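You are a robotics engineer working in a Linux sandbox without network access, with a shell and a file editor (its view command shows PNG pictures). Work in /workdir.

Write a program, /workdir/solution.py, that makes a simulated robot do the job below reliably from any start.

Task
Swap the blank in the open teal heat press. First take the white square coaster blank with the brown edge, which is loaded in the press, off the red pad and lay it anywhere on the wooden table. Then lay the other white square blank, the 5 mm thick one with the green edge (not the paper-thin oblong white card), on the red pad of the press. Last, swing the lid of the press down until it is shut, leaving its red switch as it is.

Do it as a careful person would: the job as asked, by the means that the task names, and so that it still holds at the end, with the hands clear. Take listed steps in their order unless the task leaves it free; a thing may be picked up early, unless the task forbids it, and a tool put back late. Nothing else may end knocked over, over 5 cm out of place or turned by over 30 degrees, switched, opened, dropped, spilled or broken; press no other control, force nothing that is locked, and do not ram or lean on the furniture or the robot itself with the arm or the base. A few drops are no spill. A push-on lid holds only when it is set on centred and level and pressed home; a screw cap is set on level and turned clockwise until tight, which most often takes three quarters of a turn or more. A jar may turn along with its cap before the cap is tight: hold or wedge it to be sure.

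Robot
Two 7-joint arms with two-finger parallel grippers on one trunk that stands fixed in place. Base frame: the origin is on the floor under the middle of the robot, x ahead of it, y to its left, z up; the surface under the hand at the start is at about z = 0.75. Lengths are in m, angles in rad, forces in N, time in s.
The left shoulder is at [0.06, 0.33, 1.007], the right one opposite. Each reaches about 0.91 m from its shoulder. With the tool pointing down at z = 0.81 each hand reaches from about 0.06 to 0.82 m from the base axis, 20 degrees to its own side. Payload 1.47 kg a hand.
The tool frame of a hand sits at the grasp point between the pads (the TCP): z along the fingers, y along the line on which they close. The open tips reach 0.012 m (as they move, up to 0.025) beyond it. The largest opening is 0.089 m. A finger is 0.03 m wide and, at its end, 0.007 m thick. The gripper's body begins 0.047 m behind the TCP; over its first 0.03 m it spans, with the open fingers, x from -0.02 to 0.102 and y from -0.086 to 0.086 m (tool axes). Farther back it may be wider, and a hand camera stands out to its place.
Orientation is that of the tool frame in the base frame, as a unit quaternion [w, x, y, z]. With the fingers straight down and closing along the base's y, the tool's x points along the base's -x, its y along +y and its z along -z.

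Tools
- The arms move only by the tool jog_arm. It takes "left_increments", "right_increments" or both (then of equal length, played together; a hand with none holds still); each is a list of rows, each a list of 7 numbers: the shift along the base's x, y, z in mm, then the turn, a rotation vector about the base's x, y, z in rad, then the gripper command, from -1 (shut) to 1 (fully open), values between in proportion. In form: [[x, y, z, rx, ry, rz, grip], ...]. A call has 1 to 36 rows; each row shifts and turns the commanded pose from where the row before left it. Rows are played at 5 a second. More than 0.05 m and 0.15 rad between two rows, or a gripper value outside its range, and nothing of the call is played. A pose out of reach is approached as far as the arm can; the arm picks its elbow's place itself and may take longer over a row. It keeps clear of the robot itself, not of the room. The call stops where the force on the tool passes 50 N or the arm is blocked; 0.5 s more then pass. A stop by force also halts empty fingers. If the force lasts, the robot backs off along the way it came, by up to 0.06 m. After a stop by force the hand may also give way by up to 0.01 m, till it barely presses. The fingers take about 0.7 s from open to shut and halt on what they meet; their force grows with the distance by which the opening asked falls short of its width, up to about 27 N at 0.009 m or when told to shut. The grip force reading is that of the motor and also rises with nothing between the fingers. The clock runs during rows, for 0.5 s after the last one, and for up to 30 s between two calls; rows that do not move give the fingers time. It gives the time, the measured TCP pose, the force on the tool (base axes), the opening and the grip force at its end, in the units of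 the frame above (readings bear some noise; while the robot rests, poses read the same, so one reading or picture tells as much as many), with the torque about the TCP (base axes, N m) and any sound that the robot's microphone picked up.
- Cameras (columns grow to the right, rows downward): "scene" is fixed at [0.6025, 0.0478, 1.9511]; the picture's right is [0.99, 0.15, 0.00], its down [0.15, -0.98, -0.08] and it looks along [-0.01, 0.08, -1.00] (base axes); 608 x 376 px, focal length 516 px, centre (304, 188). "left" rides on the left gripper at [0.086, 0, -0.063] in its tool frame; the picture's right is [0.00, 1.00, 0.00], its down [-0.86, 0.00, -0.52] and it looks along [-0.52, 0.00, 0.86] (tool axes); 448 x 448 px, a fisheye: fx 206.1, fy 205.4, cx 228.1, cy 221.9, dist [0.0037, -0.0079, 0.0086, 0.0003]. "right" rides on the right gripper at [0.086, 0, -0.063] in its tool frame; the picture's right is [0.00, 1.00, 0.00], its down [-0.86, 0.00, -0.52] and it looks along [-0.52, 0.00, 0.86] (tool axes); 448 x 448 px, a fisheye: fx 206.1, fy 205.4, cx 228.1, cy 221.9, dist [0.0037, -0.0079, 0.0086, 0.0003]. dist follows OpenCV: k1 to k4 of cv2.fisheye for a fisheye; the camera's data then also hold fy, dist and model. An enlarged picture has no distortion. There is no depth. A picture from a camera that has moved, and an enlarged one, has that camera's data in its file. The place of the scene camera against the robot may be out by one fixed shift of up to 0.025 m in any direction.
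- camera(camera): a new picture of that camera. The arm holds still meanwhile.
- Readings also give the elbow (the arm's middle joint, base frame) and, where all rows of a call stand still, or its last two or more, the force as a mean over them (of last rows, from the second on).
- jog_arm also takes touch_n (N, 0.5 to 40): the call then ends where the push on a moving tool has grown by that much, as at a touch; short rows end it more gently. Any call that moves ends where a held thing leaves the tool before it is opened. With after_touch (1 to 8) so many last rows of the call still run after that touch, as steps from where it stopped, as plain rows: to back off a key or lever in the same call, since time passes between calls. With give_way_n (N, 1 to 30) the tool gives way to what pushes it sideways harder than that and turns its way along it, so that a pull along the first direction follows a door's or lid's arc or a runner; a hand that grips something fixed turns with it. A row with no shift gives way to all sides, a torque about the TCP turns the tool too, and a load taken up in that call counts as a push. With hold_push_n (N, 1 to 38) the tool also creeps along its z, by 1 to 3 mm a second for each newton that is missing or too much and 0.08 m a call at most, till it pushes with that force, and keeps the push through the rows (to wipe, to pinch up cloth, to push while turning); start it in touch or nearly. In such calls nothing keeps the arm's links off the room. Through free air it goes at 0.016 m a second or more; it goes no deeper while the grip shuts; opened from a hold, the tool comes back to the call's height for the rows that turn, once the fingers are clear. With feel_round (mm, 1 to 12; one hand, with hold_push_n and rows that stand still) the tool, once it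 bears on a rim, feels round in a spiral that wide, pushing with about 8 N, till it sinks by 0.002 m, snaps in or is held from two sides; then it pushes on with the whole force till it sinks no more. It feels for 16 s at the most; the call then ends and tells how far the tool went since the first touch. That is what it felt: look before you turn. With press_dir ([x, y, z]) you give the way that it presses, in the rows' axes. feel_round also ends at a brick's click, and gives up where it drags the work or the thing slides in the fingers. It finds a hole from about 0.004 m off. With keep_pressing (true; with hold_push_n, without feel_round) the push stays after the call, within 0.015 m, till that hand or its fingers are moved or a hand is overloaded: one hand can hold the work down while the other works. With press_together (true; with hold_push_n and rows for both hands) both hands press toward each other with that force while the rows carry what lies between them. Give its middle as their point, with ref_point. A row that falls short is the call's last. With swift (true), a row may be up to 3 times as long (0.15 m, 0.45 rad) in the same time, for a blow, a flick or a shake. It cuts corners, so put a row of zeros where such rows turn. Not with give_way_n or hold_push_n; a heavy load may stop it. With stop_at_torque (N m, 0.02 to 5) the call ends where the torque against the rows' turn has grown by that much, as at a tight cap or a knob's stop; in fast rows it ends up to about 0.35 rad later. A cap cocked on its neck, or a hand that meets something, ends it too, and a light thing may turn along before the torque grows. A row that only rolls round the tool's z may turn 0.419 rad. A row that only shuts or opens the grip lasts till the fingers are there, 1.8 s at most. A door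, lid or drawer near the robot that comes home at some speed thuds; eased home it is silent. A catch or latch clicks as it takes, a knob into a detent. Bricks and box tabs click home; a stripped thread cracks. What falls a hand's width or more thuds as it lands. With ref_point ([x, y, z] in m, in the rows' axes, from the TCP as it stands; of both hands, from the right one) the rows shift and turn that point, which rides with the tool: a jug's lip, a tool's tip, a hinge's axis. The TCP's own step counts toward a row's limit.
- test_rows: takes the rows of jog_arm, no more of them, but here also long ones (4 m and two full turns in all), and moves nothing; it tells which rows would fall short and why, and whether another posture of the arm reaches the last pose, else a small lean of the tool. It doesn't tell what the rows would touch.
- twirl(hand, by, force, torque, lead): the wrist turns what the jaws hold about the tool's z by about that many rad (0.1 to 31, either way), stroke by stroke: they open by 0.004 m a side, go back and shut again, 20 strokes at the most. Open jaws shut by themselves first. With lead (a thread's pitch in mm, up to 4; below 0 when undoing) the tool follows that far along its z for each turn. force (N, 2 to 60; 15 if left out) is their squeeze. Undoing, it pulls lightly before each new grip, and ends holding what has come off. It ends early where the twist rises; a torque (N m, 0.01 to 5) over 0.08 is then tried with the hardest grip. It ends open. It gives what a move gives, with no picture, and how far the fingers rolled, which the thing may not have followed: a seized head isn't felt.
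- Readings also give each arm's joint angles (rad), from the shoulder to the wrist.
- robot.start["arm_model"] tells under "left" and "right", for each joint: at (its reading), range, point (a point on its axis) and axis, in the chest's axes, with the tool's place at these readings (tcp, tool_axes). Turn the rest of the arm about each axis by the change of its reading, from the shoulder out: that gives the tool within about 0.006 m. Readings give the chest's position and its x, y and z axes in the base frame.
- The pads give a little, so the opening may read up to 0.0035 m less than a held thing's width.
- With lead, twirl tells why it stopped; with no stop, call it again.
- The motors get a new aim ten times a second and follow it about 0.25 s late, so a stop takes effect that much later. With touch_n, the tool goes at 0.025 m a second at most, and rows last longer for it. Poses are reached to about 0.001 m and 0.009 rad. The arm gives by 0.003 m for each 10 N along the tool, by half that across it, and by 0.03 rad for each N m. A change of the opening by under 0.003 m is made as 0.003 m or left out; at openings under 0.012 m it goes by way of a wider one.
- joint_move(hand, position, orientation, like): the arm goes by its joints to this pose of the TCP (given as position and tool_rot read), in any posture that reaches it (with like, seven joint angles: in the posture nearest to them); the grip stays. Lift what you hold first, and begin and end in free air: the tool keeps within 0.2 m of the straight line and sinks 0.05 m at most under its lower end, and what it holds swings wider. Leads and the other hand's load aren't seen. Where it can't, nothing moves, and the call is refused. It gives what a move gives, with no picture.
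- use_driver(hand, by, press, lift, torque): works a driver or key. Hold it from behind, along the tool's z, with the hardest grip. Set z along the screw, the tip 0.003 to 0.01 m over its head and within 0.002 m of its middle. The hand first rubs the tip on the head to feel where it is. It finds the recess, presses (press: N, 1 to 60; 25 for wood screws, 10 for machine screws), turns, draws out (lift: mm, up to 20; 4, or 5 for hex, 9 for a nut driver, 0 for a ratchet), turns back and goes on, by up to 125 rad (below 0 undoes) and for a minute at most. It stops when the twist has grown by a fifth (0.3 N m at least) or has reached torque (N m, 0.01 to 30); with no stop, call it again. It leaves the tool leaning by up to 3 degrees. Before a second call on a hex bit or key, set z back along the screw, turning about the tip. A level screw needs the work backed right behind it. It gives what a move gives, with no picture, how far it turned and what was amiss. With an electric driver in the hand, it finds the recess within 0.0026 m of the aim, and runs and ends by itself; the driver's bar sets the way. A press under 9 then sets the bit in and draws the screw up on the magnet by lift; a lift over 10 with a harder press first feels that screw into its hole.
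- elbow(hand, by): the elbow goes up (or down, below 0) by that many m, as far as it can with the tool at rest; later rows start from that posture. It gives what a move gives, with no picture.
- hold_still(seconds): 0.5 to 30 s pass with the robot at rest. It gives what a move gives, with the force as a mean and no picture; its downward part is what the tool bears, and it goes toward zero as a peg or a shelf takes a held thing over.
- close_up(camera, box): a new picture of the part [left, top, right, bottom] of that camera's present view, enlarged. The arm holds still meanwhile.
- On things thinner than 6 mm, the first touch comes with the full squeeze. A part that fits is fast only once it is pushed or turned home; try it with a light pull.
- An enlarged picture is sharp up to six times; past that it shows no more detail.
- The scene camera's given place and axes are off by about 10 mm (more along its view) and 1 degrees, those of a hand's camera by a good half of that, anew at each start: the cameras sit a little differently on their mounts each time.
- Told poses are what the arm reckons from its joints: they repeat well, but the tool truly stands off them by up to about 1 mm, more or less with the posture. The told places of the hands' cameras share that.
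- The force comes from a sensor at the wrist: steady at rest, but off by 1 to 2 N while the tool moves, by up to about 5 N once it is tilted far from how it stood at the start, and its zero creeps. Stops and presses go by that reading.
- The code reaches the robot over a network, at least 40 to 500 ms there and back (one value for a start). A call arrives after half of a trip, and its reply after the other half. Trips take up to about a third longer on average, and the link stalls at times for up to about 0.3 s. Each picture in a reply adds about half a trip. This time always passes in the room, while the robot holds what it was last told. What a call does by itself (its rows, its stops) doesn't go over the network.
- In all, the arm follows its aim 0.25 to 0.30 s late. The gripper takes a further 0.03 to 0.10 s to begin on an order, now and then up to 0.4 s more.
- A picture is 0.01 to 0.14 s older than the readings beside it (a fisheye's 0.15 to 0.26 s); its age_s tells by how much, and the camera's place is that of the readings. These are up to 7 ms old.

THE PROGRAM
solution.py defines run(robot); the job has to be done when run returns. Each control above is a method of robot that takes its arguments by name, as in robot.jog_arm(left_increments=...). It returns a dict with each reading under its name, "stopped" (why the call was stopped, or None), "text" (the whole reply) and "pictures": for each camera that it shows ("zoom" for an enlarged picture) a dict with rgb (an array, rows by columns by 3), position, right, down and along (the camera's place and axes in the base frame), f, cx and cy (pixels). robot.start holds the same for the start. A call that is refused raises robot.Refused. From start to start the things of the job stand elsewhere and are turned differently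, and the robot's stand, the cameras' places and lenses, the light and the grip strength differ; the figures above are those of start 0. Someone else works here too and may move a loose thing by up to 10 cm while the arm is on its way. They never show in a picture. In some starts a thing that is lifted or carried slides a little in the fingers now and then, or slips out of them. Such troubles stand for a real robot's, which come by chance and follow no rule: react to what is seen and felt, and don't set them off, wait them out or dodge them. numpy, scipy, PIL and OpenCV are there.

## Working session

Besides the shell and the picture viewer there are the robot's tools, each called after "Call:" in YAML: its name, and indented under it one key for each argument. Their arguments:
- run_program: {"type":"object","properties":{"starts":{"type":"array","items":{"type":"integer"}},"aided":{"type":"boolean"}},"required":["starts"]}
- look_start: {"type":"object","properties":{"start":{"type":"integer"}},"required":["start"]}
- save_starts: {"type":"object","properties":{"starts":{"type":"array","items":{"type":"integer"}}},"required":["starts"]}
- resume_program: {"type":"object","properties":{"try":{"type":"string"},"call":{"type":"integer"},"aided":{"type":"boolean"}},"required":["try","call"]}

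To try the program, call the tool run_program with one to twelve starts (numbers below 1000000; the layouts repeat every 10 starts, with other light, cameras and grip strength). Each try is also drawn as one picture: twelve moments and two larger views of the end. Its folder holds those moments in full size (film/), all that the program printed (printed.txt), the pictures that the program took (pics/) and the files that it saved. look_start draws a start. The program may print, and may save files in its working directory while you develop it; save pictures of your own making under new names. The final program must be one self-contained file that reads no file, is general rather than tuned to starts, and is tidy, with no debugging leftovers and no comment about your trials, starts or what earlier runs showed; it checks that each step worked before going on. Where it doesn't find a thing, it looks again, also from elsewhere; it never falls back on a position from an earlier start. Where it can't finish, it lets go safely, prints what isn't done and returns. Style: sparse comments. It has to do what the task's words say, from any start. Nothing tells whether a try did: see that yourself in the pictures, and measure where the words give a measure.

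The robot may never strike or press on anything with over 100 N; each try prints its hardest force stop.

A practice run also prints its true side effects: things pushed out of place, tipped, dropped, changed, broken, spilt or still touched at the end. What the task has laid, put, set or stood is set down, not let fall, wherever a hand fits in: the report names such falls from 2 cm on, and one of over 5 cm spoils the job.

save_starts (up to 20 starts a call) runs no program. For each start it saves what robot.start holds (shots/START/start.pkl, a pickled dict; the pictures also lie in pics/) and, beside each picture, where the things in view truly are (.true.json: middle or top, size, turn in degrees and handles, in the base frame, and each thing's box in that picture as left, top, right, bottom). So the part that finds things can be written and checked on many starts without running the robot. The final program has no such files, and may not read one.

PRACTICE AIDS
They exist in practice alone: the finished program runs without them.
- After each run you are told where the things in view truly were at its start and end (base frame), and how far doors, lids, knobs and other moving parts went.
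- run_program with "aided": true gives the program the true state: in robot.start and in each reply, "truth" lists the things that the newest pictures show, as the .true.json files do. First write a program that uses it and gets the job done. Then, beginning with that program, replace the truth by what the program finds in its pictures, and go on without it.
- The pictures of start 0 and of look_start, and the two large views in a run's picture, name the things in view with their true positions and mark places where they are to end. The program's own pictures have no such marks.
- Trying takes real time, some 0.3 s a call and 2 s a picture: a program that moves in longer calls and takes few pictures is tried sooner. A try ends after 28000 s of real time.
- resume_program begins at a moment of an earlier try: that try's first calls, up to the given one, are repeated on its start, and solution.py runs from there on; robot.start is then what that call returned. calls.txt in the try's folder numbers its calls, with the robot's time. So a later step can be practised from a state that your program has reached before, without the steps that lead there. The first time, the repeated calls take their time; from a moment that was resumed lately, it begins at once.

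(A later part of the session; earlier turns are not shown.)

View /workdir/dev/last_018.png

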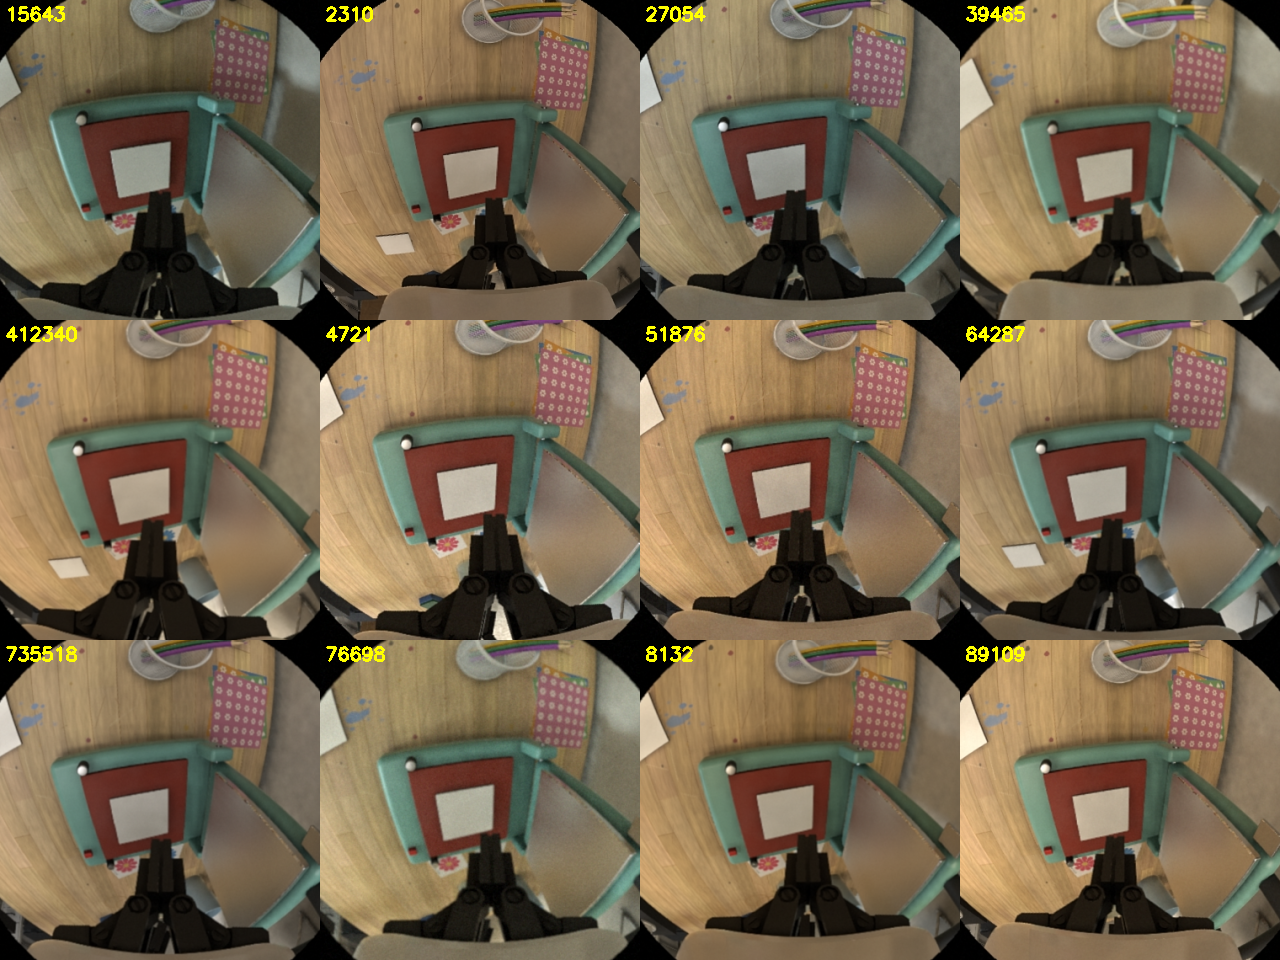

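View /workdir/dev/films_018a.png

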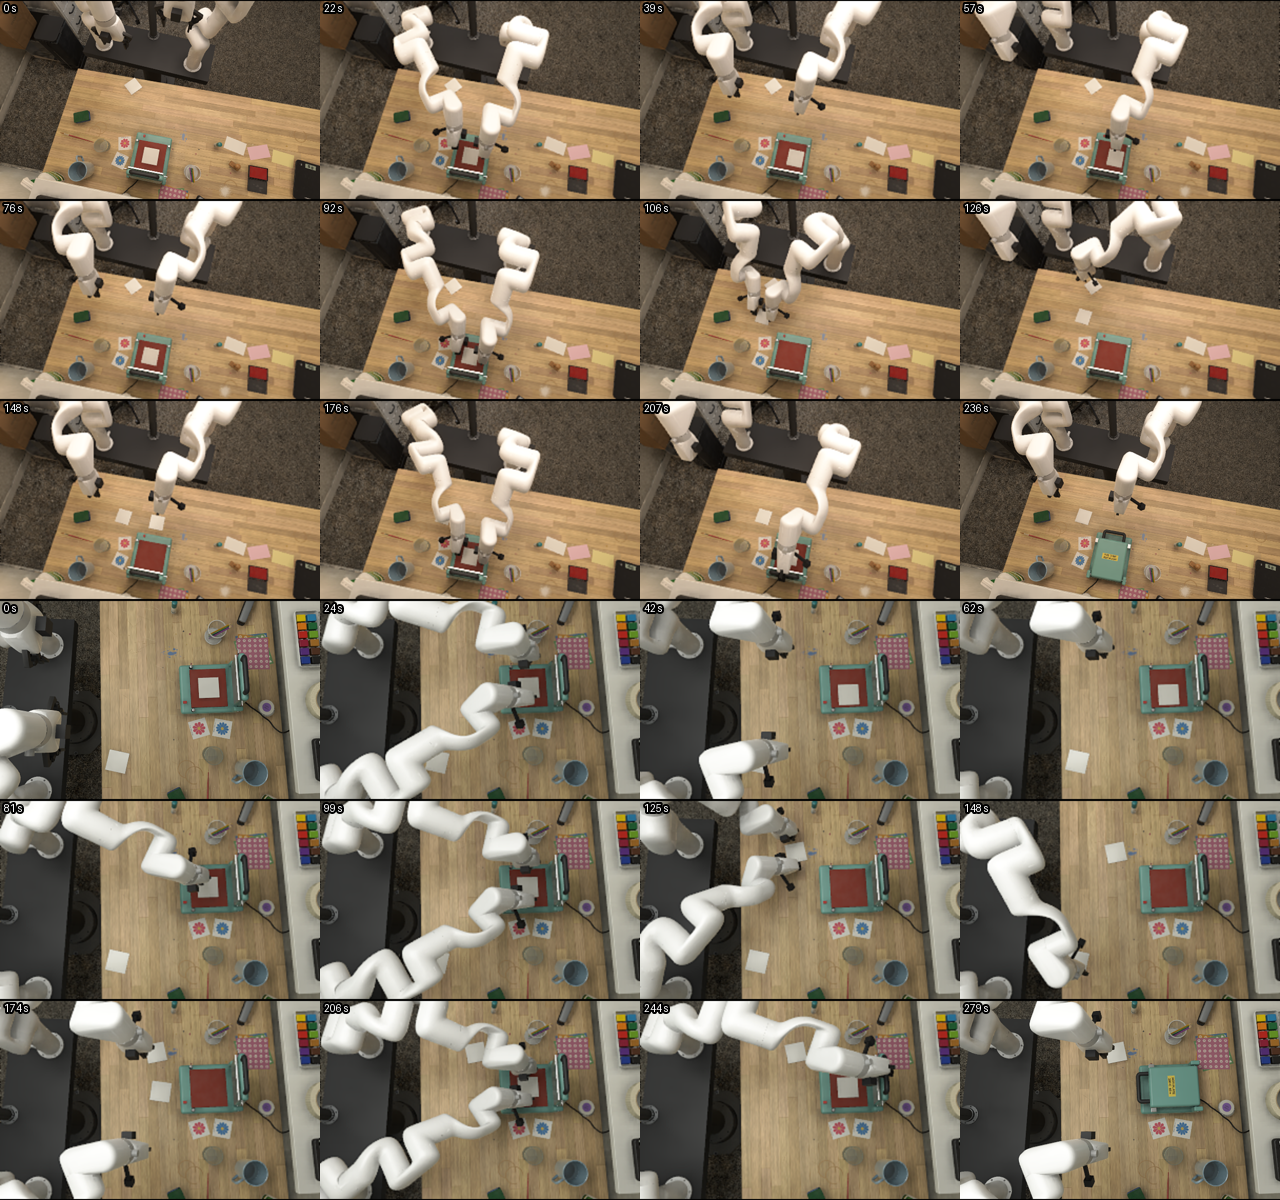

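View /workdir/dev/films_018b.png

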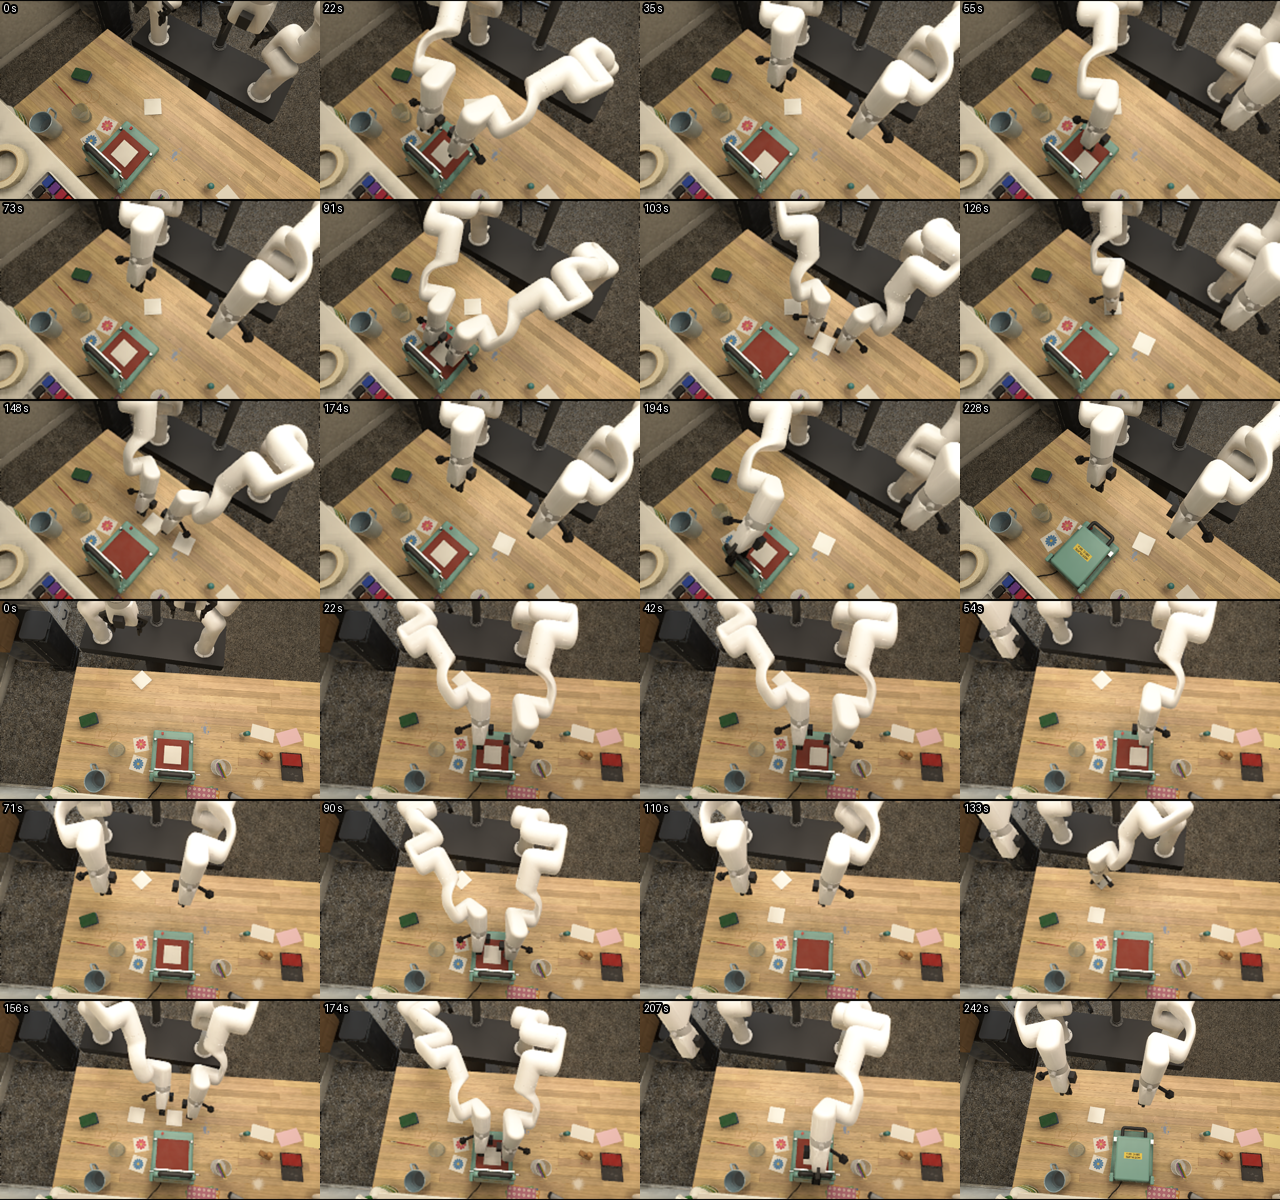

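View /workdir/dev/films_018c.png

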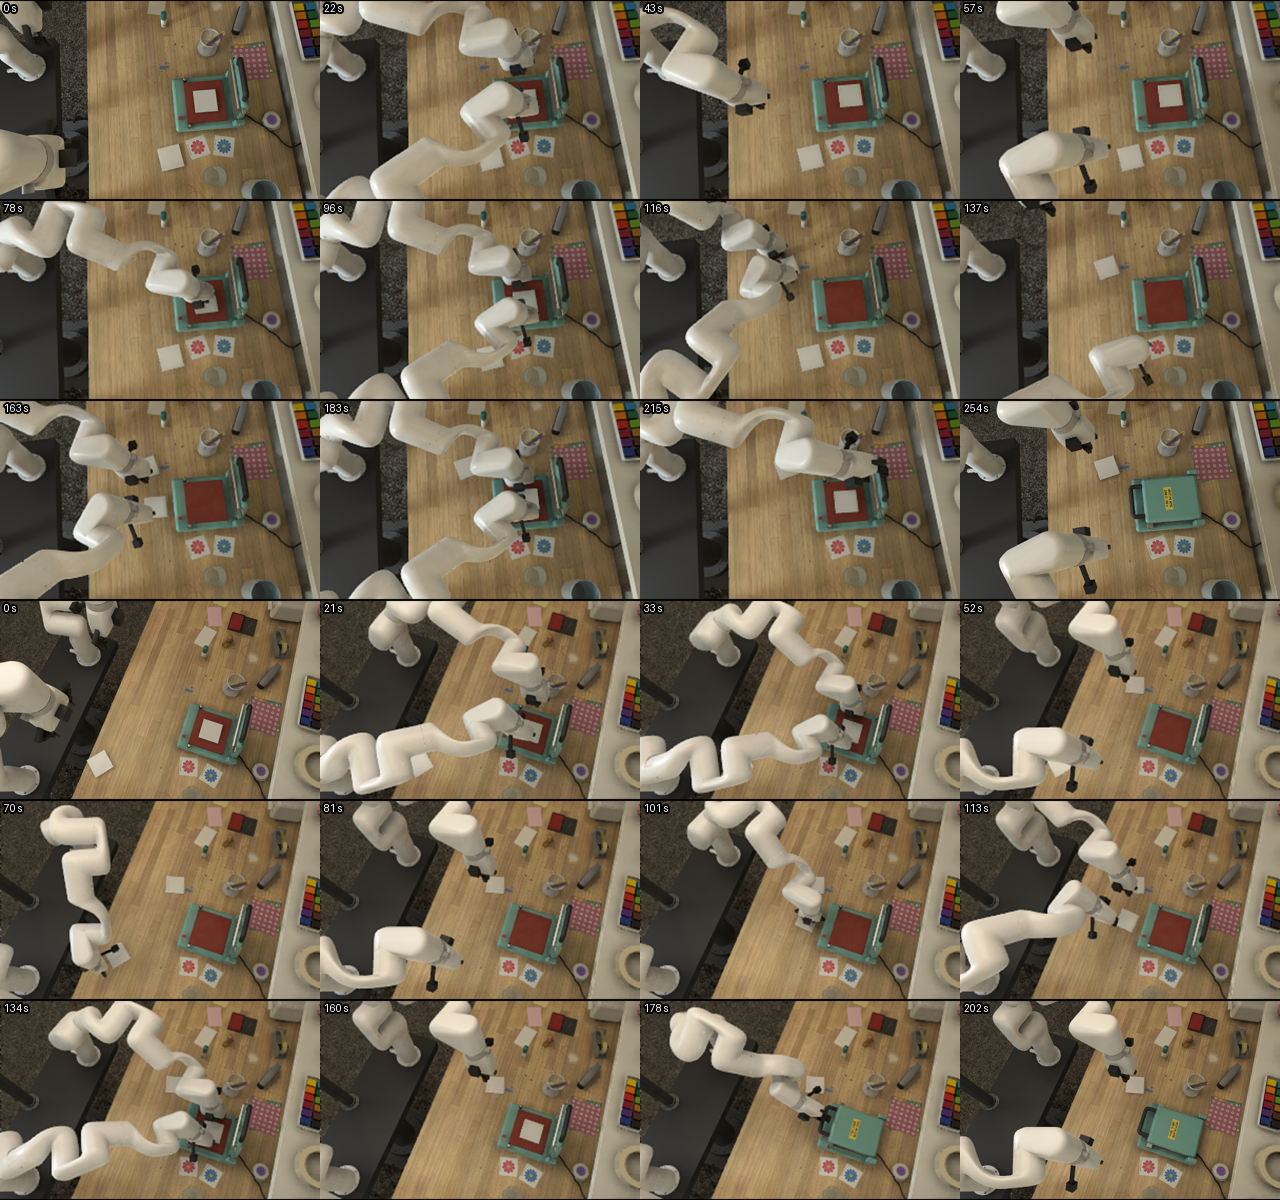

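View /workdir/dev/films_018d.png

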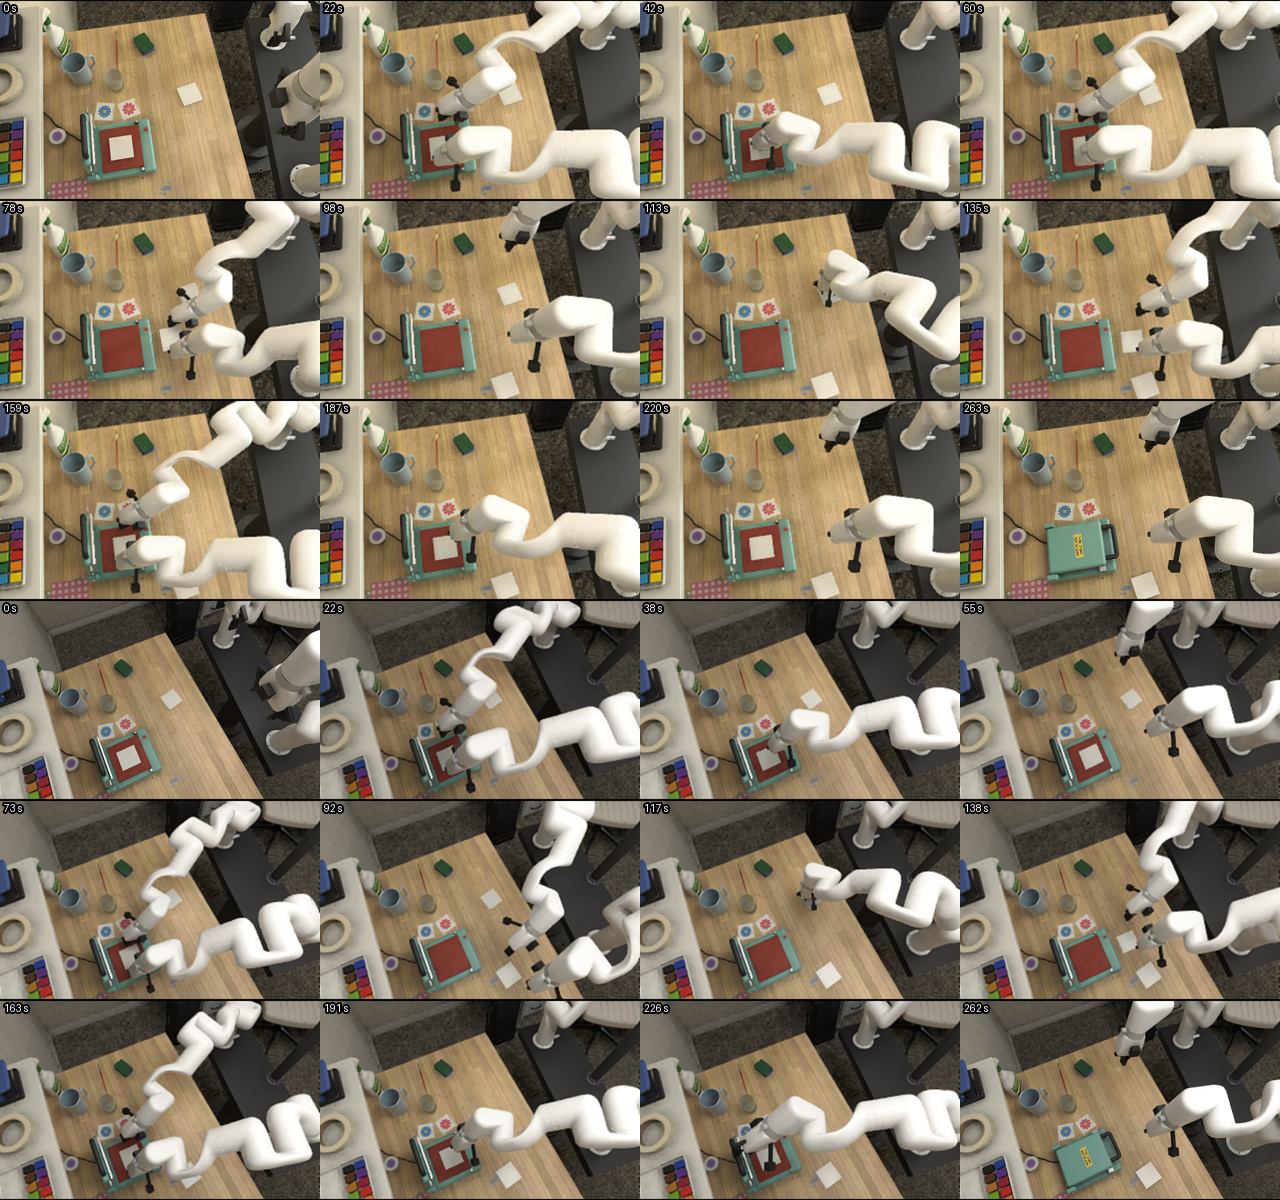

